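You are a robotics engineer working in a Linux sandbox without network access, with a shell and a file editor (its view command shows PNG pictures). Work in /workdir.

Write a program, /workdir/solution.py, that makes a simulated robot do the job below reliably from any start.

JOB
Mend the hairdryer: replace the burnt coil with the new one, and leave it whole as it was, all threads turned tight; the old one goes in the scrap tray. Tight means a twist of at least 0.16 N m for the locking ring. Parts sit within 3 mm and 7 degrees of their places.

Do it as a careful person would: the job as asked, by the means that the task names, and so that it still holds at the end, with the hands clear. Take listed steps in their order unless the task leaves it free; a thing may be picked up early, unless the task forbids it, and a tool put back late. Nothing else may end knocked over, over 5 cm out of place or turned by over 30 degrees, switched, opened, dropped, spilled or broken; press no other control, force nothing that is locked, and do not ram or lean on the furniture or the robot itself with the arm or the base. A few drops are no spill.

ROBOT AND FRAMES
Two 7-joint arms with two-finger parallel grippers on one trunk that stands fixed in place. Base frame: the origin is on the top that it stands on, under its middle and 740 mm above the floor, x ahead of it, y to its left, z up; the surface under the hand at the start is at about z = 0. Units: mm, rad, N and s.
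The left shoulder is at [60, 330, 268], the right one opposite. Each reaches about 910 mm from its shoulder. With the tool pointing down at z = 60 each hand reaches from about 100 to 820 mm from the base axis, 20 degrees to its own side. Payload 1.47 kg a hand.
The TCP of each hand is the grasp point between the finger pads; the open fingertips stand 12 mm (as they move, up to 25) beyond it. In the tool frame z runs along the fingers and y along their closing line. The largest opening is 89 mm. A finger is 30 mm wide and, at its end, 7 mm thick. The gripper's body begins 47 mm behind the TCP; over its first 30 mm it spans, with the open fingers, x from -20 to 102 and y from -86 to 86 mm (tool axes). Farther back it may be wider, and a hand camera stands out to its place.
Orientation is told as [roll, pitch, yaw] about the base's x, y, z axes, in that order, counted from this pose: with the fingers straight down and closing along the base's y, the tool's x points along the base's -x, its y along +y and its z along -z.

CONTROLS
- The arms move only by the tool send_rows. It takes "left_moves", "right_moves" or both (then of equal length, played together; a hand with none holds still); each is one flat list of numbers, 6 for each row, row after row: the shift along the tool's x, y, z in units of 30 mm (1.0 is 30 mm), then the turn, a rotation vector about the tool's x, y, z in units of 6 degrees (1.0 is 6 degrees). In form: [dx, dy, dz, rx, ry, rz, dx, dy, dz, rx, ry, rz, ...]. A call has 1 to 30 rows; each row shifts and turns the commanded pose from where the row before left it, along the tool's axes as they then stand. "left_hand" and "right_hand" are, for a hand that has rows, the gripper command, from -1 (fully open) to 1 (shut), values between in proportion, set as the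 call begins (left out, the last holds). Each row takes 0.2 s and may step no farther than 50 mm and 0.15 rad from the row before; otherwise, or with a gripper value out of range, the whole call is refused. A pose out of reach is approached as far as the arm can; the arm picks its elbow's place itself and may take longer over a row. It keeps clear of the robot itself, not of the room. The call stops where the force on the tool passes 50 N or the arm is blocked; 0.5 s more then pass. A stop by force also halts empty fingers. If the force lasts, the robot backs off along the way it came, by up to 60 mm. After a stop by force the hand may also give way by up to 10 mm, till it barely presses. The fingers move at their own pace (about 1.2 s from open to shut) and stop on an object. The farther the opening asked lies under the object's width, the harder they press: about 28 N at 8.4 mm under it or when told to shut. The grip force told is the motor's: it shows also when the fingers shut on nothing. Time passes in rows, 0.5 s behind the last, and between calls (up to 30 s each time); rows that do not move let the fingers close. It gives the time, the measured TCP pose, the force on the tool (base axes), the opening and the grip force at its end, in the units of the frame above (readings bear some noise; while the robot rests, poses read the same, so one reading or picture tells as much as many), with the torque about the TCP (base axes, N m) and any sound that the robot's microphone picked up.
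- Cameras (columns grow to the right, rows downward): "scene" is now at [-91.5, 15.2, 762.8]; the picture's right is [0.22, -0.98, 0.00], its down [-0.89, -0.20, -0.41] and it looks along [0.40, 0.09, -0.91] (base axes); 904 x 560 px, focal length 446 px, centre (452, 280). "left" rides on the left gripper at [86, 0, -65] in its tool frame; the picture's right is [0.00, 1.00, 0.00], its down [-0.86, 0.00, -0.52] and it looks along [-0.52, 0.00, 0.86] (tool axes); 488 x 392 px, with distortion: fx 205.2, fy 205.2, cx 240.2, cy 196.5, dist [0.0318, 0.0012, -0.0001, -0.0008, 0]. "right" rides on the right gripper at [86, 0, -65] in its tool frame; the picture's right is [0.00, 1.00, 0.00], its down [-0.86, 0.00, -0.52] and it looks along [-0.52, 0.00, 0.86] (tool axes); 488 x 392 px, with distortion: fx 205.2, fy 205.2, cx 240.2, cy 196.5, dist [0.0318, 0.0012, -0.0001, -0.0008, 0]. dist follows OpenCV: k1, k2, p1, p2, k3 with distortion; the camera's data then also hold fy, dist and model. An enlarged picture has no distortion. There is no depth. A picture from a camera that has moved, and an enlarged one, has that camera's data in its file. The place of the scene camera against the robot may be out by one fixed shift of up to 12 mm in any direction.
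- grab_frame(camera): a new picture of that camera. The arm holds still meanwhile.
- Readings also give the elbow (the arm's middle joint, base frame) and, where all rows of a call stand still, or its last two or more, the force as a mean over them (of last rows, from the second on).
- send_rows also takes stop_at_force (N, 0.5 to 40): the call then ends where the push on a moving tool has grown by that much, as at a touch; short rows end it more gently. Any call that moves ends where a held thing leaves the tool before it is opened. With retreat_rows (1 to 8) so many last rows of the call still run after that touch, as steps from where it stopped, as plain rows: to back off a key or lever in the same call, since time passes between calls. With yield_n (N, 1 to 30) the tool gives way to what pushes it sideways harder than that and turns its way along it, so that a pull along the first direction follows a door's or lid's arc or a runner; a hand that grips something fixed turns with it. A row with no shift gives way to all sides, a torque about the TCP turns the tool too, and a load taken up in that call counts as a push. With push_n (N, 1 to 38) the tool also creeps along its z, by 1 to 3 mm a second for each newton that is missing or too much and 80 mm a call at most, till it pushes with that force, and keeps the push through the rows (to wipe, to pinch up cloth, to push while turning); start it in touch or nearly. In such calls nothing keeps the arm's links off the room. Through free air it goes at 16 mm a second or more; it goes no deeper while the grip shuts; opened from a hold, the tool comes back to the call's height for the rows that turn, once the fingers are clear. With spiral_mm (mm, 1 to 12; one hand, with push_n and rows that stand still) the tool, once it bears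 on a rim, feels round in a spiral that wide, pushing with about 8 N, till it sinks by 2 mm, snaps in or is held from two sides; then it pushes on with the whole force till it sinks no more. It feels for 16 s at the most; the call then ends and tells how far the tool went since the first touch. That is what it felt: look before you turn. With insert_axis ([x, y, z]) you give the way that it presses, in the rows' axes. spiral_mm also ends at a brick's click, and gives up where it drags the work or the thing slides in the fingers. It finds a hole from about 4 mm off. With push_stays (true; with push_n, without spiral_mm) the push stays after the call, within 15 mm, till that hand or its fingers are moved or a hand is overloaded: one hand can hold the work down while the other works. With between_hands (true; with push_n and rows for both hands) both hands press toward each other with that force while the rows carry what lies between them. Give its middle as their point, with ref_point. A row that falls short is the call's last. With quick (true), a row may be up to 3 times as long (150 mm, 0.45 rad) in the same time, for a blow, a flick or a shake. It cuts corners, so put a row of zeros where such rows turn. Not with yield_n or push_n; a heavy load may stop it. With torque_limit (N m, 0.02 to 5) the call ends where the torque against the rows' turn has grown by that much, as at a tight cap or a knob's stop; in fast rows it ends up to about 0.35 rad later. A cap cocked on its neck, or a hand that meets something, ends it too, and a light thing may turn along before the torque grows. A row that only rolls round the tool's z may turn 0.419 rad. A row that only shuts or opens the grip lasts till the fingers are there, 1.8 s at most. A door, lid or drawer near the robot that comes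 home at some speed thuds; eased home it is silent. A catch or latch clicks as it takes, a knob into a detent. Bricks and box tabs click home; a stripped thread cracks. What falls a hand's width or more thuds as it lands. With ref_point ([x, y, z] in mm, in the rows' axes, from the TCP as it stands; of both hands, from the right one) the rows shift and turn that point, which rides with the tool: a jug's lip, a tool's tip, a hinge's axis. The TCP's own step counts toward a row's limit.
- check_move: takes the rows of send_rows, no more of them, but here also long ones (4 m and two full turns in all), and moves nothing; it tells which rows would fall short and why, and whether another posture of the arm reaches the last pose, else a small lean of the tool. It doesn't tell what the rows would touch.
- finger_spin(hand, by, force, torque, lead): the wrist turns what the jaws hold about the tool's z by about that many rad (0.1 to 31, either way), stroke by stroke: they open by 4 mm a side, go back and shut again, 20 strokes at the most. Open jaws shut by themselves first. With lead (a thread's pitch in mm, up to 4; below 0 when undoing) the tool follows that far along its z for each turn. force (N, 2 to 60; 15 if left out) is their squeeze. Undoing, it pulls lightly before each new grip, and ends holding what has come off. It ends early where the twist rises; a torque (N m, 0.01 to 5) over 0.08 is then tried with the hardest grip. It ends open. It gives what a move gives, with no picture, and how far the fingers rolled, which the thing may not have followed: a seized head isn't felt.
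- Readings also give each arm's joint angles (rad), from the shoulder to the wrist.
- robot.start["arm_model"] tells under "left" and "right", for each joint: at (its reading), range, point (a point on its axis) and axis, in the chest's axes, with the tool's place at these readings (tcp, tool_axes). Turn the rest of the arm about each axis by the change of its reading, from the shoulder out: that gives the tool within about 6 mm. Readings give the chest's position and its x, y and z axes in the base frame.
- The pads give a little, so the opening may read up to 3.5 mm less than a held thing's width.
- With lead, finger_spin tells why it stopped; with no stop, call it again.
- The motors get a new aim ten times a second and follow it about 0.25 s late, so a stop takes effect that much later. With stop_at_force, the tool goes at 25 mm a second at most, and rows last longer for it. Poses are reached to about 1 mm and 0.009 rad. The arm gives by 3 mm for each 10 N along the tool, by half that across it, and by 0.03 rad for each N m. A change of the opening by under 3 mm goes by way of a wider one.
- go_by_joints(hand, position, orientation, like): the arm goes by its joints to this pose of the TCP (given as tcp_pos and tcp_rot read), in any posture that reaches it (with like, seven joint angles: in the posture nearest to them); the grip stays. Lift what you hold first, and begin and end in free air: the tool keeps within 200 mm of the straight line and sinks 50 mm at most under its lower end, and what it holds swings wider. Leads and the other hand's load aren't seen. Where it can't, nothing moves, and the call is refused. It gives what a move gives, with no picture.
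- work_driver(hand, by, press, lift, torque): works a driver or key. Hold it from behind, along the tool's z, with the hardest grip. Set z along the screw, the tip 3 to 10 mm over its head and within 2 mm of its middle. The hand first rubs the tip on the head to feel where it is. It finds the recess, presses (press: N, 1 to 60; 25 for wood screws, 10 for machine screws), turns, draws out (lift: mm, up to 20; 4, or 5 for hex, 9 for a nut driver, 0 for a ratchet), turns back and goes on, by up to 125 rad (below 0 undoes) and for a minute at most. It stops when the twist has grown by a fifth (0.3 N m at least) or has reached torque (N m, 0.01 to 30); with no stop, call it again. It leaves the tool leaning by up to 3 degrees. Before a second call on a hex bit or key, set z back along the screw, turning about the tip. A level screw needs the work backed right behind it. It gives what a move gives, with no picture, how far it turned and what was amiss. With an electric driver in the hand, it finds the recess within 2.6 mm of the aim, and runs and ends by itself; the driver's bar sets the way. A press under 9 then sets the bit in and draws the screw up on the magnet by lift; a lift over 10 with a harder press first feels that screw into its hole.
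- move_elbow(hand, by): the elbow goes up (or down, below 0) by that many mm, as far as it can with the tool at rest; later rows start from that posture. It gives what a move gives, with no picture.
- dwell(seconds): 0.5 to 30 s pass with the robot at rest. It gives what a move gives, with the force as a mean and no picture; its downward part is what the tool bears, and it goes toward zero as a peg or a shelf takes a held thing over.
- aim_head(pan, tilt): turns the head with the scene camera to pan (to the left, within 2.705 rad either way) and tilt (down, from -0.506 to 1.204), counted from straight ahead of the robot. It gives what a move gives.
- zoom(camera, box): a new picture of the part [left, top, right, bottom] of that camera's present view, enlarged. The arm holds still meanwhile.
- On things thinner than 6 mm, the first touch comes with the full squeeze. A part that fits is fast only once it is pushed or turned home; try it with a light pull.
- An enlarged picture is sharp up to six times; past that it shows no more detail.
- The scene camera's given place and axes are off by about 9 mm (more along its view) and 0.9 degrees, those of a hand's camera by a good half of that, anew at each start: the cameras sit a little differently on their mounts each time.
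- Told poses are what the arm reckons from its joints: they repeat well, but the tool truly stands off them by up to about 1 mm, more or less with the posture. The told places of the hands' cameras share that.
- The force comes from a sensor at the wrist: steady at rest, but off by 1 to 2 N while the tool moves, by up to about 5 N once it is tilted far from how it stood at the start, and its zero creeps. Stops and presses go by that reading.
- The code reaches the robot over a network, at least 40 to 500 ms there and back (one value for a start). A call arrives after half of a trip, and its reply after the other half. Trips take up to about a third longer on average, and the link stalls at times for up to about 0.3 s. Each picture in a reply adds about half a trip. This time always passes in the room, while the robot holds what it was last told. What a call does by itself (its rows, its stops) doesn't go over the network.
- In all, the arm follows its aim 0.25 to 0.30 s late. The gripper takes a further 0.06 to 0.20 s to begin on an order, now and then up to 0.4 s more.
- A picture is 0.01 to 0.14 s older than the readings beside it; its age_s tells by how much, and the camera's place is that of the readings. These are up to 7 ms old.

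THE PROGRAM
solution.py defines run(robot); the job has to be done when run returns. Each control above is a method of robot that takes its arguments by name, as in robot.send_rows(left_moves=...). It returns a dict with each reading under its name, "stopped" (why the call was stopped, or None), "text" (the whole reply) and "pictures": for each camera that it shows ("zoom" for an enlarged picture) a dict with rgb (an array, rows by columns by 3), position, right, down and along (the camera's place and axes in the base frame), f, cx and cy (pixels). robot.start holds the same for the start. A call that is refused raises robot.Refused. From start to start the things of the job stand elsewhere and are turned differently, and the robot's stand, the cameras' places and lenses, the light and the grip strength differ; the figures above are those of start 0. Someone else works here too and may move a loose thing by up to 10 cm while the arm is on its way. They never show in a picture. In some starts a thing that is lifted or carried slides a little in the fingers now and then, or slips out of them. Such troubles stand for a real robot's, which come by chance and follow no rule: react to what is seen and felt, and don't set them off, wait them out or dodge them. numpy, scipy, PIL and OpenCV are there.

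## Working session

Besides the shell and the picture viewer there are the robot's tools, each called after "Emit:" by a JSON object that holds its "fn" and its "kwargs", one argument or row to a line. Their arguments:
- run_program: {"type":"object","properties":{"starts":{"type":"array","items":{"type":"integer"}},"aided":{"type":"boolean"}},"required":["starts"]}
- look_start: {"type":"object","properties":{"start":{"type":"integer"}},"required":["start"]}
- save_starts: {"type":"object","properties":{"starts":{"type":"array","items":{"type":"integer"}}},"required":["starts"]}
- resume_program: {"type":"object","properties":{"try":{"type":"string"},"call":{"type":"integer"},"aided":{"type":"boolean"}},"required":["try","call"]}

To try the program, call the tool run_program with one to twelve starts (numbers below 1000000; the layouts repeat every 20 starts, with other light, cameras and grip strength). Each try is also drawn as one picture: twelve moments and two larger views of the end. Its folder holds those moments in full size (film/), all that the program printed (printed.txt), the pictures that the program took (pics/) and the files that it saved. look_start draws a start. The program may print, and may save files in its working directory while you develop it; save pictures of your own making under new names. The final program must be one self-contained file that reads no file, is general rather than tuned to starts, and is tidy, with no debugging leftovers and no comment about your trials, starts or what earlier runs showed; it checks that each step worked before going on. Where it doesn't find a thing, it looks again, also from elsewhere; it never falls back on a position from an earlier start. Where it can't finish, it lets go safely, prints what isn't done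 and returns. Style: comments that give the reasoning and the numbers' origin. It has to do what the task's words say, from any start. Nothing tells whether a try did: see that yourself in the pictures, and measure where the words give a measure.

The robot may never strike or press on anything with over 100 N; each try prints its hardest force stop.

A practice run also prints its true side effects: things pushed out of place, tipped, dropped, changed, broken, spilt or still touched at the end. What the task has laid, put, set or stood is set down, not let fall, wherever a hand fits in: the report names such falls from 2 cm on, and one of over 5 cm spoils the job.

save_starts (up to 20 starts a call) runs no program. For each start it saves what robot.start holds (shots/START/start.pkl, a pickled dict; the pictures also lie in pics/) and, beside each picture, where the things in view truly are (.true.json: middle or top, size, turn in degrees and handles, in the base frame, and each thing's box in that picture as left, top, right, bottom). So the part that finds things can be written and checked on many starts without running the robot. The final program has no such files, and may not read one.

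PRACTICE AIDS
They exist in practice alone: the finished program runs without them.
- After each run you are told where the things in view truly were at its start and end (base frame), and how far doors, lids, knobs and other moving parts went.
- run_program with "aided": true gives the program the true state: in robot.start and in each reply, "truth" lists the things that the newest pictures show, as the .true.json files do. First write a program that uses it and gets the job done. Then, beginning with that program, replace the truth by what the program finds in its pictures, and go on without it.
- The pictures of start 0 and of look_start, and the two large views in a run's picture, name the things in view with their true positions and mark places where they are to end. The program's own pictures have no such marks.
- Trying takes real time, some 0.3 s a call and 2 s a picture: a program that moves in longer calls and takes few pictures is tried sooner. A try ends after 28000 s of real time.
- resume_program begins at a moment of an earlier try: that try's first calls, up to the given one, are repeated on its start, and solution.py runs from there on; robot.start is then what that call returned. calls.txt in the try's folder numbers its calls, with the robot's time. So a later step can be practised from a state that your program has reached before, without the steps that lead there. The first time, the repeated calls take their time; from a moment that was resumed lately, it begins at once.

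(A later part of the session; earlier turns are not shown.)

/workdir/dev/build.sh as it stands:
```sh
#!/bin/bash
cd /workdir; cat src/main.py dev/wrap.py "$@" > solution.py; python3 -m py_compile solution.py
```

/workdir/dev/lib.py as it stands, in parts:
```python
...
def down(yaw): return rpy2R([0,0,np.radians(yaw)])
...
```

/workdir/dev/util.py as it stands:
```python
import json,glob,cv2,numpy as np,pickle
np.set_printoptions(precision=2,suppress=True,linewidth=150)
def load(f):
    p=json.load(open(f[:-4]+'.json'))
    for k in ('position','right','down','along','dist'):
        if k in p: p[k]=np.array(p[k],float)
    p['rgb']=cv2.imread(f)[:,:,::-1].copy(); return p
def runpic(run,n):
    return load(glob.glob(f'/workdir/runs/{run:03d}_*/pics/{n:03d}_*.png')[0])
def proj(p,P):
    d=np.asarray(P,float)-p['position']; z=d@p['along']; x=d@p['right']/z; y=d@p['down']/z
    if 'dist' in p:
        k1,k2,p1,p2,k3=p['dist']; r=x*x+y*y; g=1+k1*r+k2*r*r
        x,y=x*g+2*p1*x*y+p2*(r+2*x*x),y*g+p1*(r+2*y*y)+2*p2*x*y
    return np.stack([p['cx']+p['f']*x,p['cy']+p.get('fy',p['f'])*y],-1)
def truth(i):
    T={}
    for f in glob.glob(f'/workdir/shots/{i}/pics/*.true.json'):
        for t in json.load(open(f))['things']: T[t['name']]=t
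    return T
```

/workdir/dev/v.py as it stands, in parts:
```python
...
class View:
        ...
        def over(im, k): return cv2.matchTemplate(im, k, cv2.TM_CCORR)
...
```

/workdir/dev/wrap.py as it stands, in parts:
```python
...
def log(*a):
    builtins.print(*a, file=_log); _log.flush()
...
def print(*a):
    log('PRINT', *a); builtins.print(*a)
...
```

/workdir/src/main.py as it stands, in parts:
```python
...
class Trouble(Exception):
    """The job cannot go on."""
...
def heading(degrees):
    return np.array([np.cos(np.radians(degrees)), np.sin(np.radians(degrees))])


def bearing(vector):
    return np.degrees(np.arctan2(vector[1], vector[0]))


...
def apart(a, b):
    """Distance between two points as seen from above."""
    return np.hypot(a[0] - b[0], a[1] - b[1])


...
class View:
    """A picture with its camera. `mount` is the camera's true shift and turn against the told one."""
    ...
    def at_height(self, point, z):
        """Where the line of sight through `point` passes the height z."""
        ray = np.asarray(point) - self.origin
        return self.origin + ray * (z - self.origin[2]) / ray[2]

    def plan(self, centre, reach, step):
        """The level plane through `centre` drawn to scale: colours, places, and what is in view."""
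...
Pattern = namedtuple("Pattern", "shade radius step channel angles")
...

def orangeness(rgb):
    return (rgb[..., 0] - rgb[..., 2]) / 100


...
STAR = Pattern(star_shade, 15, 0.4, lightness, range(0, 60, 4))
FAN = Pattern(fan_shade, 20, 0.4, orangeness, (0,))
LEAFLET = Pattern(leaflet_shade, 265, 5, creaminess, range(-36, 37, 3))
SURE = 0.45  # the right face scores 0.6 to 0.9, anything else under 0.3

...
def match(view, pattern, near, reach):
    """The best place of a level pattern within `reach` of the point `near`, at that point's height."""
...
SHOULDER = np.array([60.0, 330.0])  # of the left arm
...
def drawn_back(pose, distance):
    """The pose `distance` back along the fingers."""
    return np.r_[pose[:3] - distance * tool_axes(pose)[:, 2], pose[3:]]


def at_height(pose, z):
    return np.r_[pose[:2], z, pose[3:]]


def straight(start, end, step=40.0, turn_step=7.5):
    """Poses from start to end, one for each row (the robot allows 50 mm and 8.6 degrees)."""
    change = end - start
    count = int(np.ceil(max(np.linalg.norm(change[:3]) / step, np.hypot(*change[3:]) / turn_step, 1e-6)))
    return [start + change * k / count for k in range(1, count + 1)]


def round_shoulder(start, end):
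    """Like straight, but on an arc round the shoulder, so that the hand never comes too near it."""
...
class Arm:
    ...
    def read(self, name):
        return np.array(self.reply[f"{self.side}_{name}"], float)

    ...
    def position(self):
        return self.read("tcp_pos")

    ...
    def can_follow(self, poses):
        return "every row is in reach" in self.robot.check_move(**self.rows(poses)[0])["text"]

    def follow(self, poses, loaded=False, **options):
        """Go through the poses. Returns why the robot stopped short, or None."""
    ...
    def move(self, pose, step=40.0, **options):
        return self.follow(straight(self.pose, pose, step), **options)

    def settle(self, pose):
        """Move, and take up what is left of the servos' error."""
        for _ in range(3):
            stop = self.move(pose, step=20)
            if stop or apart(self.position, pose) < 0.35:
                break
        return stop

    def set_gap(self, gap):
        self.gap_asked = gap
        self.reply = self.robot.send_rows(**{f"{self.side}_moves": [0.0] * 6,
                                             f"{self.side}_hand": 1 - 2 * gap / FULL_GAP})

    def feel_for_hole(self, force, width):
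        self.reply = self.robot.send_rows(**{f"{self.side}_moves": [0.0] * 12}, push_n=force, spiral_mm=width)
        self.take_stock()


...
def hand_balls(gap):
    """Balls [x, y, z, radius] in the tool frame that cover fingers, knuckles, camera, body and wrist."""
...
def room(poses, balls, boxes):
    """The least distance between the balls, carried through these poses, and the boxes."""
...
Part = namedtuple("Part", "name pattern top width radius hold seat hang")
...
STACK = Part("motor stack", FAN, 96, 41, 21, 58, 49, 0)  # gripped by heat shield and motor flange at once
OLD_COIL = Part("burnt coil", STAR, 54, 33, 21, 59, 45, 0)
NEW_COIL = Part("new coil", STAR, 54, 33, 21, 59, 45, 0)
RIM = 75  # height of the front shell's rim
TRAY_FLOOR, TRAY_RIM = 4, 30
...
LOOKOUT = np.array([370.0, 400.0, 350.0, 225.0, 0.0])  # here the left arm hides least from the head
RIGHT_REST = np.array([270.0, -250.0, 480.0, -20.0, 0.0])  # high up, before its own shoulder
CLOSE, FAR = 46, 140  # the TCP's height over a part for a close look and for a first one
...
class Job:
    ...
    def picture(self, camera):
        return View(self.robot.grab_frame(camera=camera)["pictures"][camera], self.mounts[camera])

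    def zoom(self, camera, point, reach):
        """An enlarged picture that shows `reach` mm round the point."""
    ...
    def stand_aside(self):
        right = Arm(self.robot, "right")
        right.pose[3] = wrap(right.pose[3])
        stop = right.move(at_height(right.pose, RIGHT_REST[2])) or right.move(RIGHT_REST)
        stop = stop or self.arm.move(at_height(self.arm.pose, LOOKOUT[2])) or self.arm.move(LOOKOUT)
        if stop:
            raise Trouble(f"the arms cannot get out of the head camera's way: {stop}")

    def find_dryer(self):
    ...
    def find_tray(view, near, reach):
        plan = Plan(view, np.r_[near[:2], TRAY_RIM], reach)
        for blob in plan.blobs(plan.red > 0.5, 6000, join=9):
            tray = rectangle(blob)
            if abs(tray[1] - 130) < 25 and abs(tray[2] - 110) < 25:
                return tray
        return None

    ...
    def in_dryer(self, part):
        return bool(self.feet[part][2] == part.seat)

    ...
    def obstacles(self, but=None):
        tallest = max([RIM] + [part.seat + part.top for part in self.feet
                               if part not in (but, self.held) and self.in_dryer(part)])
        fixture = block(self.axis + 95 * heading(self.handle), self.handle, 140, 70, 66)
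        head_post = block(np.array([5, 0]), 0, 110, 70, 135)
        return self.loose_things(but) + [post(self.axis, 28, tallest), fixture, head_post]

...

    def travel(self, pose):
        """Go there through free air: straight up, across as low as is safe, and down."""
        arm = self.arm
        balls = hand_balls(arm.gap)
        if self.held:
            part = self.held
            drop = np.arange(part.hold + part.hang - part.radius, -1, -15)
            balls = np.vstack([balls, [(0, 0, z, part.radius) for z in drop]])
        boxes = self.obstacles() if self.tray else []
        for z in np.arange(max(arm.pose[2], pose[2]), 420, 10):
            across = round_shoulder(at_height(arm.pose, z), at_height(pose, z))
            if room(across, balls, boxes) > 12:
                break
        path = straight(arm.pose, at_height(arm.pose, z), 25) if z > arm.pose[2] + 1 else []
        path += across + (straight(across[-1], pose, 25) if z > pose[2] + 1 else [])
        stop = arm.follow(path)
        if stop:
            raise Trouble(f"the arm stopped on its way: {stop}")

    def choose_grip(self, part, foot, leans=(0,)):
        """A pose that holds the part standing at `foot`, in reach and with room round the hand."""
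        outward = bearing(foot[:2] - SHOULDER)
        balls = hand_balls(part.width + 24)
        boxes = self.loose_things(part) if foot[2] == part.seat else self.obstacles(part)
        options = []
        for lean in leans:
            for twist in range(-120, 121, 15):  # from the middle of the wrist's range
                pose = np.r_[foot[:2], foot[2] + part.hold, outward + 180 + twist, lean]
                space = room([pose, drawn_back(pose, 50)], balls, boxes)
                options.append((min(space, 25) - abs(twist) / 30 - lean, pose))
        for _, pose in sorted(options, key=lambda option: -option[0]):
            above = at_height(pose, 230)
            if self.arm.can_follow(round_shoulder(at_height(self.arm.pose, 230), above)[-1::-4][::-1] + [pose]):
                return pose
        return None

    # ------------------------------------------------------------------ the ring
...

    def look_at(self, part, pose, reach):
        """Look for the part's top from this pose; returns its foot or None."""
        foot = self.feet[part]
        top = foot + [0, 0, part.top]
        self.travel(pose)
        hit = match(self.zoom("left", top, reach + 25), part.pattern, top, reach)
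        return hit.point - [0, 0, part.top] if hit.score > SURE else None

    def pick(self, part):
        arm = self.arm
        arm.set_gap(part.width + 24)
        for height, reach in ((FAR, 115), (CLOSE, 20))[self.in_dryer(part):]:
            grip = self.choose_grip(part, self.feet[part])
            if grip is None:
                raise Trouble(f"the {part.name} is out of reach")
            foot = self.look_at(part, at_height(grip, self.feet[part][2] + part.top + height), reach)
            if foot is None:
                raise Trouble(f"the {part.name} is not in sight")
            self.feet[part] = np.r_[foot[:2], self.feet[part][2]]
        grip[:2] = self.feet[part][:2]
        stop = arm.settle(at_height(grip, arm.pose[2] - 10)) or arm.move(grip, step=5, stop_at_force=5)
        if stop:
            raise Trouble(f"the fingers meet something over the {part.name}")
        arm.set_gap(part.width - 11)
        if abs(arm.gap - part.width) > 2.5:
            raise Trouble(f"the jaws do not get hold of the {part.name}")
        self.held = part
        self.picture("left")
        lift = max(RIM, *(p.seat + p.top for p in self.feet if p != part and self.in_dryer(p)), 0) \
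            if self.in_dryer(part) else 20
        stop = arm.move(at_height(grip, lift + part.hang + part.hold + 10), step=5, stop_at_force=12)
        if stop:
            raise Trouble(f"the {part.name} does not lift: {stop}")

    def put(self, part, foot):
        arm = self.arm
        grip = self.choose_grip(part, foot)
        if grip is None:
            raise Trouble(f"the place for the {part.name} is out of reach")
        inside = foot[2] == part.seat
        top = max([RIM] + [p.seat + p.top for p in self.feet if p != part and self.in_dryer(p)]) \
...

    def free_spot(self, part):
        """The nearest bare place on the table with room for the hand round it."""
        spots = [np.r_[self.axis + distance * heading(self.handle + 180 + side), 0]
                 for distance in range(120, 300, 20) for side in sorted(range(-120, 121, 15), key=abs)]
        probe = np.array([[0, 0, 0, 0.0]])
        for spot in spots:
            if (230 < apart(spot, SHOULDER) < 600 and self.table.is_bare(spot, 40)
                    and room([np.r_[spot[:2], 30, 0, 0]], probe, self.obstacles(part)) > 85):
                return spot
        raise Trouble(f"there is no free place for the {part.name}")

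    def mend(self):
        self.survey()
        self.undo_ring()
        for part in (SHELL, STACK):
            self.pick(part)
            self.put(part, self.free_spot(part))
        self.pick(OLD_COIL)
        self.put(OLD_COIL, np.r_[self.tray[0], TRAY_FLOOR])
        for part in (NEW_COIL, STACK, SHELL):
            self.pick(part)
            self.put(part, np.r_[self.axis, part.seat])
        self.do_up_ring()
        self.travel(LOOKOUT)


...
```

View /workdir/pics/m.png

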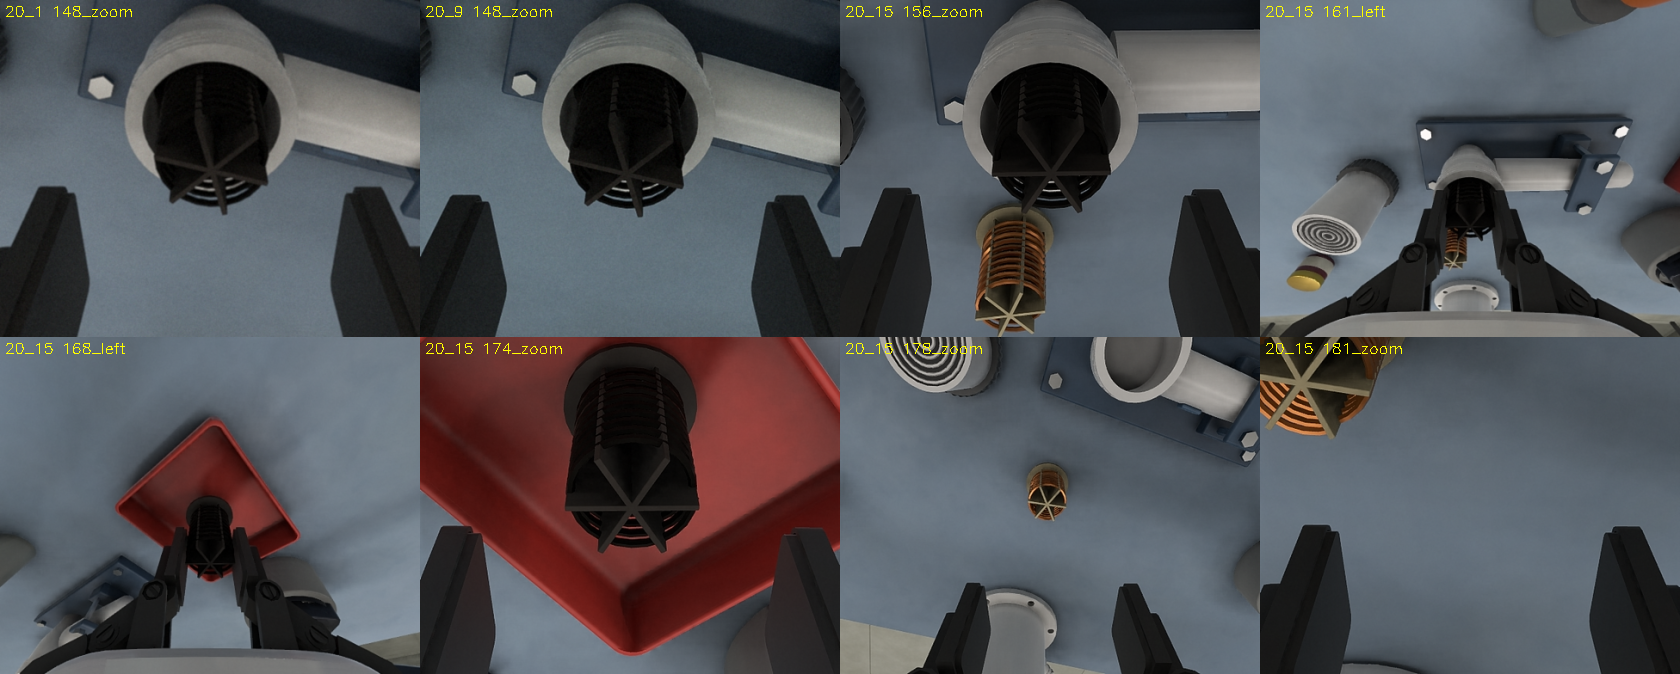

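```bash
cd /workdir; cat > dev/t5.py <<'E'
import sys,time; sys.path.insert(0,'dev'); sys.path.insert(0,'src')
from util import *
from main import *
def P(run,st,n): return View(load(glob.glob(f'/workdir/runs/{run:03d}_start{st}/pics/{n:03d}_*.png')[0]),np.zeros(6))
cases=[(P(20,1,148),[350,173,99]),(P(20,9,148),[350,173,99]),(P(20,15,156),[279,102,99]),(P(20,15,174),[103,-116,58]),(P(13,1,159),[350,173,99]),(P(20,15,178),[279,102,99]),(P(20,15,178),[212,197,54])]
for v,c in cases[:4]:
    rgb,_,_=v.plan(c,40,.4); print(np.percentile(rgb[...,1],[2,10,20,30,50,80]))
for name,ch in [('plain',lightness)]+[(f'cap{k}',(lambda k:lambda rgb:np.log(np.minimum(rgb[...,1],k*np.percentile(rgb[...,1],75))+10))(k)) for k in (.2,.3,.45)]+[(f'capp{k}',(lambda k:lambda rgb:np.log(np.minimum(rgb[...,1],k)+10))(k)) for k in (20,30,45)]+[('fold',lambda rgb:np.log(np.where(cv2.dilate(rgb[...,1],np.ones((5,5)))>75,12,rgb[...,1])+10))]:
    print(name,[round(match(v,STAR._replace(channel=ch),np.array(c,float),20).score,2) for v,c in cases])
E
python3 dev/t5.py
```

```text
[  3.44  10.5   28.68  87.49 111.66 118.5 ]
[  2.41   7.5   22.96  73.34 107.81 115.62]
[  2.64   9.12  24.41  46.38  95.38 104.41]
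[ 4.   10.86 17.   21.   34.03 63.  ]
plain [0.42, 0.48, 0.43, 0.56, 0.61, 0.23, 0.79]
cap0.2 [0.61, 0.66, 0.62, 0.31, 0.56, 0.08, 0.23]
cap0.3 [0.65, 0.7, 0.66, 0.42, 0.67, 0.12, 0.37]
cap0.45 [0.57, 0.63, 0.59, 0.54, 0.69, 0.16, 0.55]
capp20 [0.56, 0.62, 0.61, 0.46, 0.46, 0.1, 0.2]
capp30 [0.65, 0.7, 0.66, 0.57, 0.59, 0.14, 0.32]
capp45 [0.6, 0.65, 0.6, 0.59, 0.69, 0.17, 0.49]
fold [0.74, 0.74, 0.7, 0.58, 0.74, 0.39, 0.24]
```

```bash
cd /workdir; python3 - <<'E'
s=open('src/main.py').read()
def rep(a,b):
    global s
    assert s.count(a)==1,(s.count(a),a)
    s=s.replace(a,b)
rep('''def orangeness(rgb):''','''def sootiness(rgb):
    """Lightness of black things: what shines through their gaps counts no more than their lit edges."""
    return np.log(np.minimum(rgb[..., 1], 40) + 10)


def orangeness(rgb):''')
rep('''FAN = Pattern(fan''','''BURNT_STAR = STAR._replace(channel=sootiness)
FAN = Pattern(fan''')
rep('Part("burnt coil", STAR,','Part("burnt coil", BURNT_STAR,')
rep("SURE = 0.45  # the right face scores 0.6 to 0.9, anything else under 0.3","SURE = 0.38  # the right face scores 0.55 to 0.9, anything else under 0.25")
a=s.index("    def settle(self, pose):"); b=s.index("    def set_gap(")
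s=s[:a]+s[b:]
rep('''        stop = right.move(at_height(right.pose, RIGHT_REST[2])) or right.move(RIGHT_REST)
        stop = stop or self.arm.move(at_height(self.arm.pose, LOOKOUT[2])) or self.arm.move(LOOKOUT)
        if stop:
            raise Trouble(f"the arms cannot get out of the head camera's way: {stop}")
''','''        for arm, pose in ((right, RIGHT_REST), (self.arm, LOOKOUT)):
            stop = arm.move(at_height(arm.pose, max(arm.pose[2], LOOKOUT[2]))) or arm.move(pose)
            if stop:
                raise Trouble(f"the {arm.side} arm cannot get out of the head camera's way: {stop}")
''')
a=s.index("    def look_at(self"); b=s.index("    def free_spot(")
s=s[:a]+'''    def look_at(self, part, pose, reach):
        """Look for the part's top from this pose, and note where it stands."""
        foot = self.feet[part]
        top = foot + [0, 0, part.top]
        self.travel(pose)
        hit = match(self.zoom("left", top, reach + 25), part.pattern, top, reach)
        if hit.score > SURE:
            self.feet[part] = np.r_[hit.point[:2], foot[2]]
        return hit.score > SURE

    def viewpoint(self, xy, z):
        """A pose with the fingers down over xy, or as near as the shoulder lets the hand come."""
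        outward = bearing(xy[:2] - SHOULDER)
        for extra in (0, 50, 100):
            place = SHOULDER + (max(apart(xy, SHOULDER), 200) + extra) * heading(outward)
            for twist in (0, -45, 45, -90, 90):
                pose = np.r_[place, z, outward + 180 + twist, 0]
                if room([pose], hand_balls(self.arm.gap), self.obstacles()) > 12 and self.can_go(pose):
                    return pose
        raise Trouble("the hand camera cannot be brought over the place")

    def line_up(self, part):
        """Find the part with the hand camera; returns the grip on it, with the hand before it."""
        for _ in range(4):  # it may be moved while the hand comes down
            foot = self.feet[part]
            if not self.in_dryer(part) and not self.look_at(part, self.viewpoint(foot, part.top + FAR), 115):
                break
            foot = self.feet[part]
            grip = self.choose_grip(part, foot, (0, 30, 45))
            if grip is None:
                raise Trouble(f"the {part.name} is out of reach")
            if self.look_at(part, drawn_back(grip, part.top - part.hold + CLOSE), 20):
                return np.r_[self.feet[part][:2], grip[2:]]
        raise Trouble(f"the {part.name} is not in sight")

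    def rim_height(self, part):
        """How high the rest of the dryer reaches, which the part has to be lifted over."""
        return max([RIM] + [p.seat + p.top for p in self.feet if p != part and self.in_dryer(p)])

    def pick(self, part):
        arm = self.arm
        for _ in range(3):
            arm.set_gap(part.width + 24)
            grip = self.line_up(part)
            before = drawn_back(grip, part.top - part.hold + CLOSE - 8)
            if not (arm.move(before) or arm.move(grip, step=5, stop_at_force=5)):
                arm.set_gap(part.width - 11)
                if abs(arm.gap - part.width) < 2.5:
                    break
                arm.set_gap(part.width + 24)
            arm.move(before, step=15)
        else:
            raise Trouble(f"the jaws do not get hold of the {part.name}")
        self.held = part
        self.picture("left")
        clear = self.rim_height(part) if self.in_dryer(part) else 10
        stop = arm.move(at_height(grip, clear + part.hang + part.hold + 10), step=5, stop_at_force=12)
        self.picture("left")
        if stop:
            raise Trouble(f"the {part.name} does not lift: {stop}")
        if grip[4]:  # a slanting grip only served to get it out of a tight place
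            self.put(part, self.free_spot(part), grip[4])
            self.pick(part)

    def put(self, part, foot, lean=0):
        arm = self.arm
        grip = self.choose_grip(part, foot, (lean,))
        if grip is None:
            raise Trouble(f"the place for the {part.name} is out of reach")
        inside = foot[2] == part.seat
        top = self.rim_height(part) if inside else foot[2] + 10
        self.travel(at_height(grip, top + part.hang + part.hold + 10))
        self.picture("left")
        for _ in range(4):
            arm.move(at_height(arm.pose, grip[2] - 4), step=3, stop_at_force=4)
            if arm.position[2] < grip[2] + 3:
                break
            if not inside:
                raise Trouble(f"the {part.name} meets something on its way down")
            arm.feel_for_hole(6, 4)
        else:
            raise Trouble(f"the {part.name} does not go in")
        arm.set_gap(part.width + 24)
        self.held, self.feet[part] = None, foot
        arm.move(drawn_back(arm.pose, part.top - part.hold + CLOSE), step=15)
        if not self.look_at(part, arm.pose, 15) or apart(self.feet[part], foot) > 4:
            raise Trouble(f"the {part.name} does not stand where it was put")

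    def tray_middle(self):
        """Look at the tray once more from above: it may have been moved."""
        for _ in range(4):
            middle = self.tray[0]
            self.travel(self.viewpoint(middle, 220))
            tray = self.find_tray(self.picture("left"), middle, 220)
            if tray is None:
                raise Trouble("the scrap tray is not in sight")
            self.tray = tray
            if apart(tray[0], middle) < 30:
                break
        return np.r_[self.tray[0], TRAY_FLOOR]

'''+s[b:]
rep('''            above = at_height(pose, 230)
            if self.arm.can_follow(round_shoulder(at_height(self.arm.pose, 230), above)[-1::-4][::-1] + [pose]):
                return pose
        return None
''','''            if self.can_go(pose):
                return pose
        return None
''')
rep('''    def travel(self, pose):
        """Go there through free air: straight up, across as low as is safe, and down."""
        arm = self.arm
''','''    def route(self, pose):
        """The way there through free air: straight up, across as low as is safe, and down."""
        arm = self.arm
''')
rep('''        path += across + (straight(across[-1], pose, 25) if z > pose[2] + 1 else [])
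        stop = arm.follow(path)
''','''        return path + across + (straight(across[-1], pose, 25) if z > pose[2] + 1 else [])

    def can_go(self, pose):
        path = self.route(pose)
        return self.arm.can_follow(path[::-(len(path) // 30 + 1)][::-1])

    def travel(self, pose):
        stop = self.arm.follow(self.route(pose))
''')
rep("self.put(OLD_COIL, np.r_[self.tray[0], TRAY_FLOOR])","self.put(OLD_COIL, self.tray_middle())")
open('src/main.py','w').write(s)
E
grep -n "def route" -A24 src/main.py; grep -n "def choose_grip" -A20 src/main.py
```

```text
579:    def route(self, pose):
580-        """The way there through free air: straight up, across as low as is safe, and down."""
581-        arm = self.arm
582-        balls = hand_balls(arm.gap)
583-        if self.held:
584-            part = self.held
585-            drop = np.arange(part.hold + part.hang - part.radius, -1, -15)
586-            balls = np.vstack([balls, [(0, 0, z, part.radius) for z in drop]])
587-        boxes = self.obstacles() if self.tray else []
588-        for z in np.arange(max(arm.pose[2], pose[2]), 420, 10):
589-            across = round_shoulder(at_height(arm.pose, z), at_height(pose, z))
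590-            if room(across, balls, boxes) > 12:
591-                break
592-        path = straight(arm.pose, at_height(arm.pose, z), 25) if z > arm.pose[2] + 1 else []
593-        return path + across + (straight(across[-1], pose, 25) if z > pose[2] + 1 else [])
594-
595-    def can_go(self, pose):
596-        path = self.route(pose)
597-        return self.arm.can_follow(path[::-(len(path) // 30 + 1)][::-1])
598-
599-    def travel(self, pose):
600-        stop = self.arm.follow(self.route(pose))
601-        if stop:
602-            raise Trouble(f"the arm stopped on its way: {stop}")
603-
604:    def choose_grip(self, part, foot, leans=(0,)):
605-        """A pose that holds the part standing at `foot`, in reach and with room round the hand."""
606-        outward = bearing(foot[:2] - SHOULDER)
607-        balls = hand_balls(part.width + 24)
608-        boxes = self.loose_things(part) if foot[2] == part.seat else self.obstacles(part)
609-        options = []
610-        for lean in leans:
611-            for twist in range(-120, 121, 15):  # from the middle of the wrist's range
612-                pose = np.r_[foot[:2], foot[2] + part.hold, outward + 180 + twist, lean]
613-                space = room([pose, drawn_back(pose, 50)], balls, boxes)
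614-                options.append((min(space, 25) - abs(twist) / 30 - lean, pose))
615-        for _, pose in sorted(options, key=lambda option: -option[0]):
616-            if self.can_go(pose):
617-                return pose
618-        return None
619-
620-    # ------------------------------------------------------------------ the ring
621-
622-    def ring_pose(self, azimuth, turned):
623-        """The grip on the ring, undone by `turned` degrees, with the hand on the side `azimuth`."""
624-        z = RING_GRIP_Z + min(max(turned, 0) / 360, RING_TURNS) * PITCH * 0.9
```

```bash
cd /workdir; dev/build.sh; python3 -m pyflakes src/main.py 2>&1 | head
```

```text
python3.13: No module named pyflakes
```

Emit:
{"fn": "run_program", "kwargs": {
  "starts": [0,1,2,3,4,5,6,7],
  "aided": true
}}

```text
start 0: the program ran to its end; ended at 299 s after 183 calls; force stops 0; side effects: hk heater is still touched; picture: runs/021_start0/film.png
truly, at the start (base frame, mm): coil middle [162.0, 265.0, 27.0], turned -152.0 degrees; rear shell middle [315.0, 279.0, 114.0], turned -135.0 degrees; locking ring middle [315.0, 279.0, 74.0], turned -135.0 degrees; scrap top [150.0, 32.0, 4.0], turned 53.0 degrees; leaflet middle [438.0, -40.0, 133.0], turned -127.0 degrees; jam pot middle [350.0, 583.0, 18.0], turned -149.0 degrees; scrap tray middle [150.0, 32.0, 15.0], turned 53.0 degrees
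truly, at the end (base frame, mm): coil middle [350.0, 144.0, 27.0], turned 174.0 degrees; heat shield middle [431.0, 247.0, 28.0], turned -137.0 degrees; fan motor middle [430.0, 247.0, 74.0], turned -137.0 degrees; fan wheel middle [430.0, 247.0, 89.0], turned -137.0 degrees; rear shell middle [347.0, 394.0, 39.0], turned -111.0 degrees; locking ring middle [348.0, 394.0, 9.0], turned -103.0 degrees; burnt coil middle [151.0, 30.0, 31.0], turned 163.0 degrees; scrap top [150.0, 32.0, 4.0], turned 53.0 degrees; leaflet middle [438.0, -40.0, 133.0], turned -127.0 degrees; scrap tray middle [150.0, 32.0, 15.0], turned 53.0 degrees; jam pot middle [350.0, 583.0, 18.0], turned -149.0 degrees
Not done: the new coil meets something on its way down.

start 1: the program ran to its end; ended at 218 s after 115 calls; force stops 0; side effects: none; picture: runs/021_start1/film.png
truly, at the start (base frame, mm): coil middle [91.0, 150.0, 27.0], turned -108.0 degrees; rear shell middle [350.0, 173.0, 114.0], turned -135.0 degrees; locking ring middle [350.0, 173.0, 74.0], turned -135.0 degrees; scrap top [235.0, -58.0, 4.0], turned -25.0 degrees; leaflet middle [562.0, -34.0, 133.0], turned -135.0 degrees; scrap tray middle [235.0, -58.0, 15.0], turned -25.0 degrees; jam pot middle [385.0, 477.0, 18.0], turned -149.0 degrees
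truly, at the end (base frame, mm): coil middle [91.0, 150.0, 27.0], turned -108.0 degrees; heat shield middle [349.0, 172.0, 77.0], turned -134.0 degrees; fan motor middle [349.0, 173.0, 123.0], turned -130.0 degrees; fan wheel middle [455.0, 113.0, 8.0], turned -106.0 degrees; rear shell middle [408.0, 278.0, 39.0], turned -100.0 degrees; locking ring middle [408.0, 278.0, 9.0], turned -11.0 degrees; scrap top [235.0, -58.0, 4.0], turned -25.0 degrees; leaflet middle [562.0, -34.0, 133.0], turned -135.0 degrees; scrap tray middle [235.0, -58.0, 15.0], turned -25.0 degrees; jam pot middle [385.0, 477.0, 18.0], turned -149.0 degrees
Not done: the motor stack does not stand where it was put.

start 2: the program ran to its end; ended at 376 s after 202 calls; force stops 0; side effects: hk shell is still touched; picture: runs/021_start2/film.png
truly, at the start (base frame, mm): coil middle [221.0, 133.0, 27.0], turned -88.0 degrees; rear shell middle [421.0, 244.0, 114.0], turned -135.0 degrees; locking ring middle [421.0, 244.0, 74.0], turned -135.0 degrees; scrap top [305.0, 16.0, 4.0], turned 150.0 degrees; leaflet middle [511.0, -63.0, 133.0], turned -132.0 degrees; scrap tray middle [305.0, 16.0, 15.0], turned 150.0 degrees; jam pot middle [456.0, 548.0, 18.0], turned -149.0 degrees
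truly, at the end (base frame, mm): heat shield middle [421.0, 244.0, 77.0], turned -136.0 degrees; rear shell middle [421.0, 245.0, 114.0], turned -135.0 degrees; locking ring middle [421.0, 244.0, 83.0], turned -65.0 degrees; burnt coil middle [305.0, 16.0, 31.0], turned -174.0 degrees; scrap top [305.0, 16.0, 4.0], turned 150.0 degrees; scrap tray middle [305.0, 16.0, 15.0], turned 150.0 degrees; leaflet middle [511.0, -63.0, 133.0], turned -132.0 degrees; jam pot middle [456.0, 548.0, 18.0], turned -149.0 degrees
Not done: the rear shell does not go in.

start 3: the program ran to its end; ended at 453 s after 258 calls; force stops 0; side effects: none; picture: runs/021_start3/film.png
truly, at the start (base frame, mm): coil middle [278.0, 34.0, 27.0], turned 180.0 degrees; rear shell middle [385.0, 209.0, 114.0], turned -135.0 degrees; locking ring middle [385.0, 209.0, 74.0], turned -135.0 degrees; scrap top [166.0, -110.0, 4.0], turned -135.0 degrees; jam pot middle [421.0, 513.0, 18.0], turned -149.0 degrees; leaflet middle [588.0, -21.0, 133.0], turned -148.0 degrees; scrap tray middle [166.0, -110.0, 15.0], turned -135.0 degrees
truly, at the end (base frame, mm): heat shield middle [386.0, 208.0, 77.0], turned -135.0 degrees; fan motor middle [386.0, 208.0, 123.0], turned -136.0 degrees; rear shell middle [386.0, 208.0, 114.0], turned -135.0 degrees; locking ring middle [385.0, 209.0, 74.0], turned -134.0 degrees; burnt coil middle [167.0, -111.0, 31.0], turned 169.0 degrees; scrap top [166.0, -110.0, 4.0], turned -135.0 degrees; jam pot middle [421.0, 513.0, 18.0], turned -149.0 degrees
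Done.

start 4: the program ran to its end; ended at 224 s after 132 calls; force stops 0; side effects: hk burnt is still touched; picture: runs/021_start4/film.png
truly, at the start (base frame, mm): coil middle [247.0, 193.0, 27.0], turned 3.0 degrees; rear shell middle [350.0, 173.0, 114.0], turned -135.0 degrees; locking ring middle [350.0, 173.0, 74.0], turned -135.0 degrees; scrap top [153.0, -96.0, 4.0], turned -144.0 degrees; leaflet middle [529.0, 16.0, 133.0], turned -150.0 degrees; jam pot middle [385.0, 477.0, 18.0], turned -148.0 degrees; scrap tray middle [153.0, -96.0, 15.0], turned -144.0 degrees
truly, at the end (base frame, mm): coil middle [247.0, 193.0, 27.0], turned 3.0 degrees; heat shield middle [304.0, 347.0, 28.0], turned -102.0 degrees; fan motor middle [304.0, 347.0, 74.0], turned -102.0 degrees; fan wheel middle [303.0, 347.0, 89.0], turned -102.0 degrees; rear shell middle [410.0, 277.0, 39.0], turned -100.0 degrees; locking ring middle [410.0, 277.0, 9.0], turned -10.0 degrees; burnt coil middle [153.0, -98.0, 31.0], turned -179.0 degrees; scrap top [153.0, -96.0, 4.0], turned -144.0 degrees; scrap tray middle [153.0, -96.0, 15.0], turned -144.0 degrees; leaflet middle [529.0, 16.0, 133.0], turned -150.0 degrees
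Not done: the burnt coil meets something on its way down.

start 5: the program ran to its end; ended at 231 s after 105 calls; force stops 0; side effects: hk shield is still touched; hk motor is still touched; picture: runs/021_start5/film.png
truly, at the start (base frame, mm): coil middle [169.0, 255.0, 27.0], turned 132.0 degrees; rear shell middle [350.0, 173.0, 114.0], turned -135.0 degrees; locking ring middle [350.0, 173.0, 74.0], turned -135.0 degrees; scrap top [131.0, -145.0, 4.0], turned -135.0 degrees; leaflet middle [581.0, 79.0, 133.0], turned -142.0 degrees; jam pot middle [385.0, 477.0, 18.0], turned -149.0 degrees
truly, at the end (base frame, mm): coil middle [169.0, 255.0, 27.0], turned 132.0 degrees; heat shield middle [291.0, 278.0, 28.0], turned -43.0 degrees; fan motor middle [291.0, 278.0, 74.0], turned -40.0 degrees; fan wheel middle [290.0, 278.0, 89.0], turned -40.0 degrees; rear shell middle [409.0, 277.0, 39.0], turned -100.0 degrees; locking ring middle [410.0, 277.0, 9.0], turned -100.0 degrees; burnt coil middle [350.0, 173.0, 72.0], turned -135.0 degrees; scrap top [131.0, -145.0, 4.0], turned -135.0 degrees; leaflet middle [581.0, 79.0, 133.0], turned -142.0 degrees
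Not done: the motor stack meets something on its way down.

start 6: the program ran to its end; ended at 477 s after 258 calls; force stops 0; side effects: none; picture: runs/021_start6/film.png
truly, at the start (base frame, mm): coil middle [187.0, 110.0, 27.0], turned 132.0 degrees; rear shell middle [421.0, 244.0, 114.0], turned -135.0 degrees; locking ring middle [421.0, 244.0, 74.0], turned -135.0 degrees; scrap top [202.0, -74.0, 4.0], turned -135.0 degrees; leaflet middle [552.0, -12.0, 133.0], turned -137.0 degrees; jam pot middle [456.0, 548.0, 18.0], turned -149.0 degrees; scrap tray middle [202.0, -74.0, 15.0], turned -135.0 degrees
truly, at the end (base frame, mm): heat shield middle [421.0, 244.0, 77.0], turned -135.0 degrees; fan motor middle [421.0, 244.0, 123.0], turned -135.0 degrees; rear shell middle [421.0, 244.0, 114.0], turned -135.0 degrees; locking ring middle [421.0, 244.0, 74.0], turned -130.0 degrees; burnt coil middle [204.0, -74.0, 31.0], turned 168.0 degrees; scrap top [202.0, -74.0, 4.0], turned -135.0 degrees; jam pot middle [456.0, 548.0, 18.0], turned -149.0 degrees
Done.

start 7: the program ran to its end; ended at 547 s after 258 calls; force stops 0; side effects: none; picture: runs/021_start7/film.png
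truly, at the start (base frame, mm): coil middle [263.0, 186.0, 27.0], turned -51.0 degrees; rear shell middle [385.0, 209.0, 114.0], turned -135.0 degrees; locking ring middle [385.0, 209.0, 74.0], turned -135.0 degrees; scrap top [166.0, -110.0, 4.0], turned -135.0 degrees; leaflet middle [476.0, -91.0, 133.0], turned -132.0 degrees; jam pot middle [421.0, 513.0, 18.0], turned -149.0 degrees
truly, at the end (base frame, mm): heat shield middle [386.0, 209.0, 77.0], turned -134.0 degrees; fan motor middle [386.0, 209.0, 123.0], turned -135.0 degrees; rear shell middle [386.0, 209.0, 114.0], turned -134.0 degrees; locking ring middle [385.0, 209.0, 74.0], turned -134.0 degrees; burnt coil middle [168.0, -110.0, 31.0], turned 169.0 degrees; scrap top [166.0, -110.0, 4.0], turned -135.0 degrees; jam pot middle [421.0, 513.0, 18.0], turned -149.0 degrees
Done.
```

```bash
cd /workdir; cat > dev/lg.py <<'E'
import sys,re
# lg.py run_start from to [truth-regex]
r,st=sys.argv[1].split('_'); L=open(f'/workdir/runs/{int(r):03d}_start{st}/log.txt').read().split('\n')
a,b=int(sys.argv[2]),int(sys.argv[3]); tr=sys.argv[4] if len(sys.argv)>4 else 'xxx'
last=max(int(m.group(1)) for l in L if (m:=re.match(r'\[(\d+)\]',l)))
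if a<0: a+=last
if b<=0: b+=last
n=0
for l in L:
    m=re.match(r'\[(\d+)\]',l)
    if m: n=int(m.group(1))
    if not a<=n<=b: continue
    if l.strip().startswith('truth'):
        if re.search(tr,l): print(re.sub(r'\.0\b','',l.strip()).replace('truth','     ~'))
        continue
    if 'check' in l and 'every row' in l: continue
    l=l.replace('the force on the tool changed by as much as was asked; the commanded pose now lies on the row\'s line, as far along as the tool got','FORCE').replace('(left hand)','').replace("'",'').replace('stop_at_force','saf').replace('left_hand','g').replace('camera: ','')
    l=re.sub(r' T \[[^]]*\]','',l) if '-T' not in sys.argv else l
    l=re.sub(r', box: \[[^]]*\]','',l)
    print(re.sub(r' +',' ',l)[:420])
E
echo == 1; python3 dev/lg.py 21_1 -12 0 'shield|fan'; echo == 5; python3 dev/lg.py 21_5 -7 0 'shield|fan';  echo == 4; python3 dev/lg.py 21_4 -12 0 'burnt'; echo == 0;  python3 dev/lg.py 21_0 -16 0 'truth coil'
```

```text
== 1
[103] pick n=16 {saf: 5} t=202.4 [350. 172.5 107.3] [ 0.2 0.2 151.6] F [0.7, -0.1, -0.1] gap 64.3 0.0 
[104] pick/set_gap n=1 {g: 0.33} t=203.9 [349.7 172.7 107. ] [ 0.2 0.2 151.6] F [0.8, 0.0, 0.1] gap 40.3 26.9 
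[105] grab_frame pick/picture {left}
     ~ heat shield [350, 173, 77] [41, 41, 55] yaw -135 tilt 0 [49, 104]
     ~ fan motor [350, 173, 123] [41, 41, 46] yaw -135 tilt 0 [100, 146]
     ~ fan wheel [350, 173, 138] [38, 37, 15] yaw -135 tilt 0 [130, 145]
[106] pick n=12 {saf: 12} t=207.7 [350.4 172.8 166.9] [ -0.2 0. 151.6] F [0.3, 0.1, -0.1] gap 36.5 21.9 
[107] grab_frame pick/picture {left}
     ~ heat shield [349, 172, 77] [41, 41, 55] yaw -134 tilt 0 [49, 104]
     ~ fan motor [349, 173, 123] [41, 41, 46] yaw -130 tilt 0 [100, 146]
     ~ fan wheel [349, 174, 146] [38, 37, 15] yaw -137 tilt 0 [138, 154]
[109] put/travel n=9 t=210.6 [455.5 115.1 77.5] [ 0. -0.1 -178.4] F [0.1, -0.1, -0.3] gap 36.5 21.7 
[110] grab_frame put/picture {left}
     ~ heat shield [349, 172, 77] [41, 41, 55] yaw -134 tilt 0 [49, 104]
     ~ fan motor [349, 173, 123] [41, 41, 46] yaw -130 tilt 0 [100, 146]
     ~ fan wheel [454, 115, 57] [38, 37, 15] yaw -107 tilt 1 [49, 65]
[111] put n=8 {saf: 4} t=213.0 [454.3 114.7 53.7] [ 0. -0.1 -178.4] F [0.2, 0.0, 0.1] gap 36.5 21.8 
[112] put/set_gap n=1 {g: -0.46} t=214.5 [454.8 114.9 54. ] [ 0. -0.1 -178.4] F [0.4, -0.3, 0.0] gap 64.8 0.0 
[113] put n=6 t=216.4 [454.9 114.2 138.4] [ 0.1 0.1 -178.5] F [0.5, 0.1, 0.2] gap 64.8 0.0 
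[114] put/look_at/travel n=1 t=217.2 [455.1 114.3 138.3] [ 0.1 0. -178.5] F [0.5, -0.3, 0.1] gap 64.8 0.1 
[115] zoom put/look_at/zoom {left}
     ~ heat shield [349, 172, 77] [41, 41, 55] yaw -134 tilt 0 [49, 104]
     ~ fan wheel [455, 113, 8] [38, 37, 15] yaw -106 tilt 0 [0, 15]
 match fan_shade 0.09 [448.4 123.13 96. ] 0
PRINT Not done: the motor stack does not stand where it was put.

== 5
[98] pick/set_gap n=1 {g: 0.33} t=218.5 [349.7 173.3 107.4] [ -0.1 -0.1 151.6] F [0.2, -0.1, 0.4] gap 40.4 26.5 
[99] grab_frame pick/picture {left}
     ~ heat shield [350, 173, 77] [41, 41, 55] yaw -135 tilt 0 [49, 104]
     ~ fan motor [350, 173, 123] [41, 41, 46] yaw -135 tilt 0 [100, 146]
     ~ fan wheel [350, 173, 138] [38, 37, 15] yaw -135 tilt 0 [130, 145]
[100] pick n=12 {saf: 12} t=222.4 [349.6 173.7 167. ] [ -0.1 -0.1 151.7] F [0.0, 0.1, -0.5] gap 40.4 26.7 
[101] grab_frame pick/picture {left}
     ~ heat shield [350, 174, 136] [41, 41, 55] yaw -135 tilt 0 [108, 163]
     ~ fan motor [350, 174, 182] [41, 41, 46] yaw -135 tilt 0 [159, 205]
     ~ fan wheel [350, 174, 197] [38, 37, 15] yaw -135 tilt 0 [189, 204]
[103] put/travel n=19 t=228.0 [289.4 277.6 78.2] [ -0.2 0.1 -117.9] F [0.1, 0.2, -0.2] gap 40.0 26.0 
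[104] grab_frame put/picture {left}
     ~ heat shield [290, 278, 41] [41, 41, 55] yaw -43 tilt 0 [14, 69]
     ~ fan motor [290, 278, 88] [41, 41, 46] yaw -40 tilt 0 [65, 111]
     ~ fan wheel [289, 278, 102] [38, 37, 15] yaw -40 tilt 0 [95, 110]
[105] put n=8 {saf: 4} t=230.8 [290.8 277.5 64. ] [ 0.1 -0.3 -117.9] F [-0.2, 0.3, 0.9] gap 40.0 26.4 STOP stopped in row 7 : FORCE 
PRINT Not done: the motor stack meets something on its way down.

== 4
[120] pick n=1 t=209.8 [350. 173.6 136.9] [ 0. -0.2 151.5] F [0.1, 0.0, 0.1] gap 57.3 0.0 
[121] pick n=7 {saf: 5} t=211.9 [350.1 173.5 104. ] [ 0. -0.2 151.5] F [0.2, 0.0, 0.1] gap 57.3 0.0 
[122] pick/set_gap n=1 {g: 0.51} t=213.3 [350.1 173.5 104.1] [ -0.1 0. 151.5] F [-0.1, -0.2, 0.8] gap 32.3 24.9 
[123] grab_frame pick/picture {left}
     ~ burnt coil [350, 174, 72] [41, 41, 54] yaw -135 tilt 0 [45, 99]
[124] pick n=8 {saf: 12} t=215.7 [350.4 173.5 143.9] [ -0.1 0. 151.5] F [0.0, 0.1, -0.6] gap 32.3 24.8 
[125] grab_frame pick/picture {left}
     ~ burnt coil [350, 174, 112] [41, 41, 54] yaw -135 tilt 0 [85, 139]
[127] tray_middle/travel n=16 t=219.7 [ 139.7 -104.7 220.1] [ -0.2 0.2 100.5] F [-0.1, 0.0, -0.4] gap 32.0 25.4 
[128] grab_frame tray_middle/picture {left}
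     ~ burnt coil [140, -105, 188] [41, 41, 54] yaw 177 tilt 0 [161, 215]
[130] put/travel n=7 t=221.9 [153.2 -98. 83.8] [ -0.2 0.3 102. ] F [0.0, -0.1, -0.3] gap 32.0 24.8 
[131] grab_frame put/picture {left}
     ~ burnt coil [154, -98, 47] [41, 41, 54] yaw -180 tilt 1 [20, 75]
[132] put n=8 {saf: 4} t=224.1 [153.4 -97.8 67.4] [ 0.3 0.2 102.6] F [0.0, 0.0, 0.5] gap 32.0 24.9 STOP stopped in row 7 : FORCE 
PRINT Not done: the burnt coil meets something on its way down.

== 0
[167] check choose_grip/can_go/can_follow left hand would fall short: row 15, 16, 17, 18, 19, 20, 21, 22 (row 15: the arm would meet the robots body; short by 5.0 mm and 0.122 rad; no clear posture rea
[168] check choose_grip/can_go/can_follow left hand would fall short: row 16, 17 (row 16: the arm would meet the robots body; short by 17.0 mm and 0.0 rad; no clear posture reaches the last pose from h
[169] check choose_grip/can_go/can_follow left hand would fall short: row 17, 18 (row 17: the arm would meet the robots body; short by 21.0 mm and 0.0 rad; no clear posture reaches the last pose from h
[170] check choose_grip/can_go/can_follow left hand would fall short: row 15, 16, 17, 18, 19, 20 (row 15: the arm would meet the robots body; short by 23.0 mm and 0.0 rad; no clear posture reaches the 
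[172] line_up/look_at/travel n=12 t=283.5 [168.5 244.5 95.4] [ -0.1 -30. 102.5] F [-0.1, 0.2, 0.1] gap 56.8 0.1 
[173] zoom line_up/look_at/zoom {left}
     ~ coil [162, 265, 27] [41, 41, 54] yaw -152 tilt 0 [0, 54]
 match star_shade 0.62 [162.3 265. 54. ] 28
[174] pick n=1 t=285.1 [166.7 249.2 87.7] [ -0.1 -29.8 102.5] F [-0.2, 0.2, 0.2] gap 56.8 0.1 
[175] pick n=7 {saf: 5} t=287.4 [162.3 264.2 60.9] [ -0.1 -29.8 102.5] F [-0.1, 0.0, 0.4] gap 56.8 0.1 
[176] pick/set_gap n=1 {g: 0.51} t=289.2 [162.3 264.1 61. ] [ -0.1 -29.8 102.5] F [-0.1, 0.1, 0.6] gap 32.5 25.5 
[177] grab_frame pick/picture {left}
     ~ coil [162, 265, 27] [41, 41, 54] yaw -152 tilt 0 [0, 54]
[178] pick n=4 {saf: 12} t=291.3 [162.4 263.8 80. ] [ 0.3 -30.1 102.2] F [0.0, 0.3, -0.3] gap 32.5 25.2 
[179] grab_frame pick/picture {left}
     ~ coil [162, 265, 46] [41, 41, 54] yaw -152 tilt 0 [19, 73]
[181] pick/put/travel n=13 t=295.8 [350. 142. 78.9] [ 0.1 -29.8 72. ] F [-0.4, -0.2, -0.1] gap 32.0 24.4 
[182] grab_frame pick/put/picture {left}
     ~ coil [349, 143, 42] [41, 41, 54] yaw 174 tilt 0 [15, 69]
[183] pick/put n=8 {saf: 4} t=298.5 [350.9 142.8 64. ] [ -0.3 -30. 72.1] F [-0.3, -0.1, 1.1] gap 32.0 25.4 STOP stopped in row 7 : FORCE 
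PRINT Not done: the new coil meets something on its way down.
```

```bash
cd /workdir; python3 dev/lg.py 21_2 -22 0 'shell|ring'; for s in 0 1 2 3 4 5 6 7; do echo $s $(grep -c spiral_mm runs/021_start$s/log.txt); done
```

```text
[181] line_up/look_at/travel n=6 t=302.2 [481.2 348.4 217.9] [ -0.1 -0.3 -177.1] F [0.6, -0.5, -0.2] gap 74.0 0.3 
[182] zoom line_up/look_at/zoom {left}
     ~ rear shell [481, 348, 39] [54, 54, 78] yaw -120 tilt 0 [0, 78]
     ~ locking ring [482, 348, 9] [62, 62, 17] yaw -30 tilt 0 [0, 17]
 match grille_shade 0.84 [480.77 347.59 78. ] 0
[184] line_up/look_at/travel n=5 t=305.2 [480.8 347.3 124.7] [ 0. 0. -177.5] F [-0.1, -0.4, 0.2] gap 74.0 0.0 
[185] zoom line_up/look_at/zoom {left}
     ~ rear shell [481, 348, 39] [54, 54, 78] yaw -120 tilt 0 [0, 78]
     ~ locking ring [482, 348, 9] [62, 62, 17] yaw -30 tilt 0 [0, 17]
 match grille_shade 0.86 [481.23 348.06 78. ] 0
[186] pick n=1 t=306.4 [481.5 347.6 116.2] [ 0. 0. -177.5] F [0.5, -0.5, 0.2] gap 74.0 0.0 
[187] pick n=11 {saf: 5} t=309.2 [481.4 348.3 65. ] [ 0. 0. -177.5] F [0.3, -0.4, 0.0] gap 74.0 0.1 
[188] pick/set_gap n=1 {g: 0.12} t=311.5 [481.6 348.3 65.3] [ 0. 0. -177.5] F [-0.1, -0.2, 2.7] gap 50.0 27.1 
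[189] grab_frame pick/picture {left}
     ~ rear shell [482, 348, 39] [54, 54, 78] yaw -120 tilt 0 [0, 78]
     ~ locking ring [482, 348, 9] [62, 62, 17] yaw -30 tilt 0 [0, 17]
[190] pick n=6 {saf: 12} t=313.7 [481.6 348.4 93.8] [ 0. 0. -177.5] F [0.6, -0.3, -0.3] gap 50.0 27.9 
[191] grab_frame pick/picture {left}
     ~ rear shell [481, 348, 68] [54, 54, 78] yaw -120 tilt 0 [29, 107]
     ~ locking ring [481, 348, 27] [62, 62, 17] yaw -30 tilt 0 [19, 36]
[193] put/travel n=12 t=317.2 [419.6 243.8 229.1] [ -0.1 0.2 166.5] F [-0.3, -0.1, 0.1] gap 50.0 27.8 
[194] grab_frame put/picture {left}
     ~ rear shell [420, 244, 188] [54, 54, 78] yaw -137 tilt 2 [148, 228]
     ~ locking ring [421, 244, 147] [62, 62, 17] yaw -47 tilt 2 [137, 157]
[195] put n=30 {saf: 4} t=323.7 [420.9 244.1 155.9] [ 0.2 -0.1 166.5] F [0.3, -0.3, 0.5] gap 50.0 27.4 STOP stopped in row 28 : FORCE 
[196] put/feel_for_hole n=2 {push_n: 6, spiral_mm: 4} t=329.8 [421.2 242.5 155.8] [ -0.3 -0.1 167.9] F [-0.3, 0.5, 0.8] gap 50.0 27.5 STOP stopped in row 2 : it sank and bears again, or is held from two sides; the commanded pose is now the measured one the left tool went since the first touch: [-0.3, -1.5, 0.3]
[197] put n=7 {saf: 4} t=331.0 [421.4 242.4 155.9] [ -0.4 -0.1 167.8] F [0.0, 0.4, 0.8] gap 50.0 28.4 STOP stopped in row 2 : FORCE 
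[198] put/feel_for_hole n=2 {push_n: 6, spiral_mm: 4} t=348.3 [421. 243.1 155.3] [ -0.3 0.8 169.5] F [1.2, -0.1, 4.2] gap 49.6 27.2 the left tool went since the first touch: [-0.4, 0.5, -0.9]
[199] put n=7 {saf: 4} t=349.4 [420.7 243.2 155.3] [ -0.3 0.7 169.4] F [0.0, 0.5, 1.3] gap 49.6 27.5 STOP stopped in row 2 : FORCE 
[200] put/feel_for_hole n=2 {push_n: 6, spiral_mm: 4} t=357.3 [418.2 244.6 155.9] [ 0.3 1.6 170. ] F [0.3, -0.7, 1.2] gap 49.6 27.4 STOP stopped in row 2 : it sank and bears again, or is held from two sides; the commanded pose is now the measured one the left tool went since the first touch: [-2.9, 1.6, 1.0]
[201] put n=7 {saf: 4} t=358.6 [419.7 244.5 155.8] [ 0.4 2. 170. ] F [2.4, -1.5, -0.8] gap 49.6 27.6 STOP stopped in row 3 : FORCE 
[202] put/feel_for_hole n=2 {push_n: 6, spiral_mm: 4} t=375.8 [420.6 244.5 154.7] [ 0. 1.6 172. ] F [-0.3, -2.7, 5.4] gap 49.6 27.4 the left tool went since the first touch: [0.9, 0.3, -0.4]
PRINT Not done: the rear shell does not go in.

0 0
1 0
2 4
3 0
4 0
5 0
6 0
7 0
```

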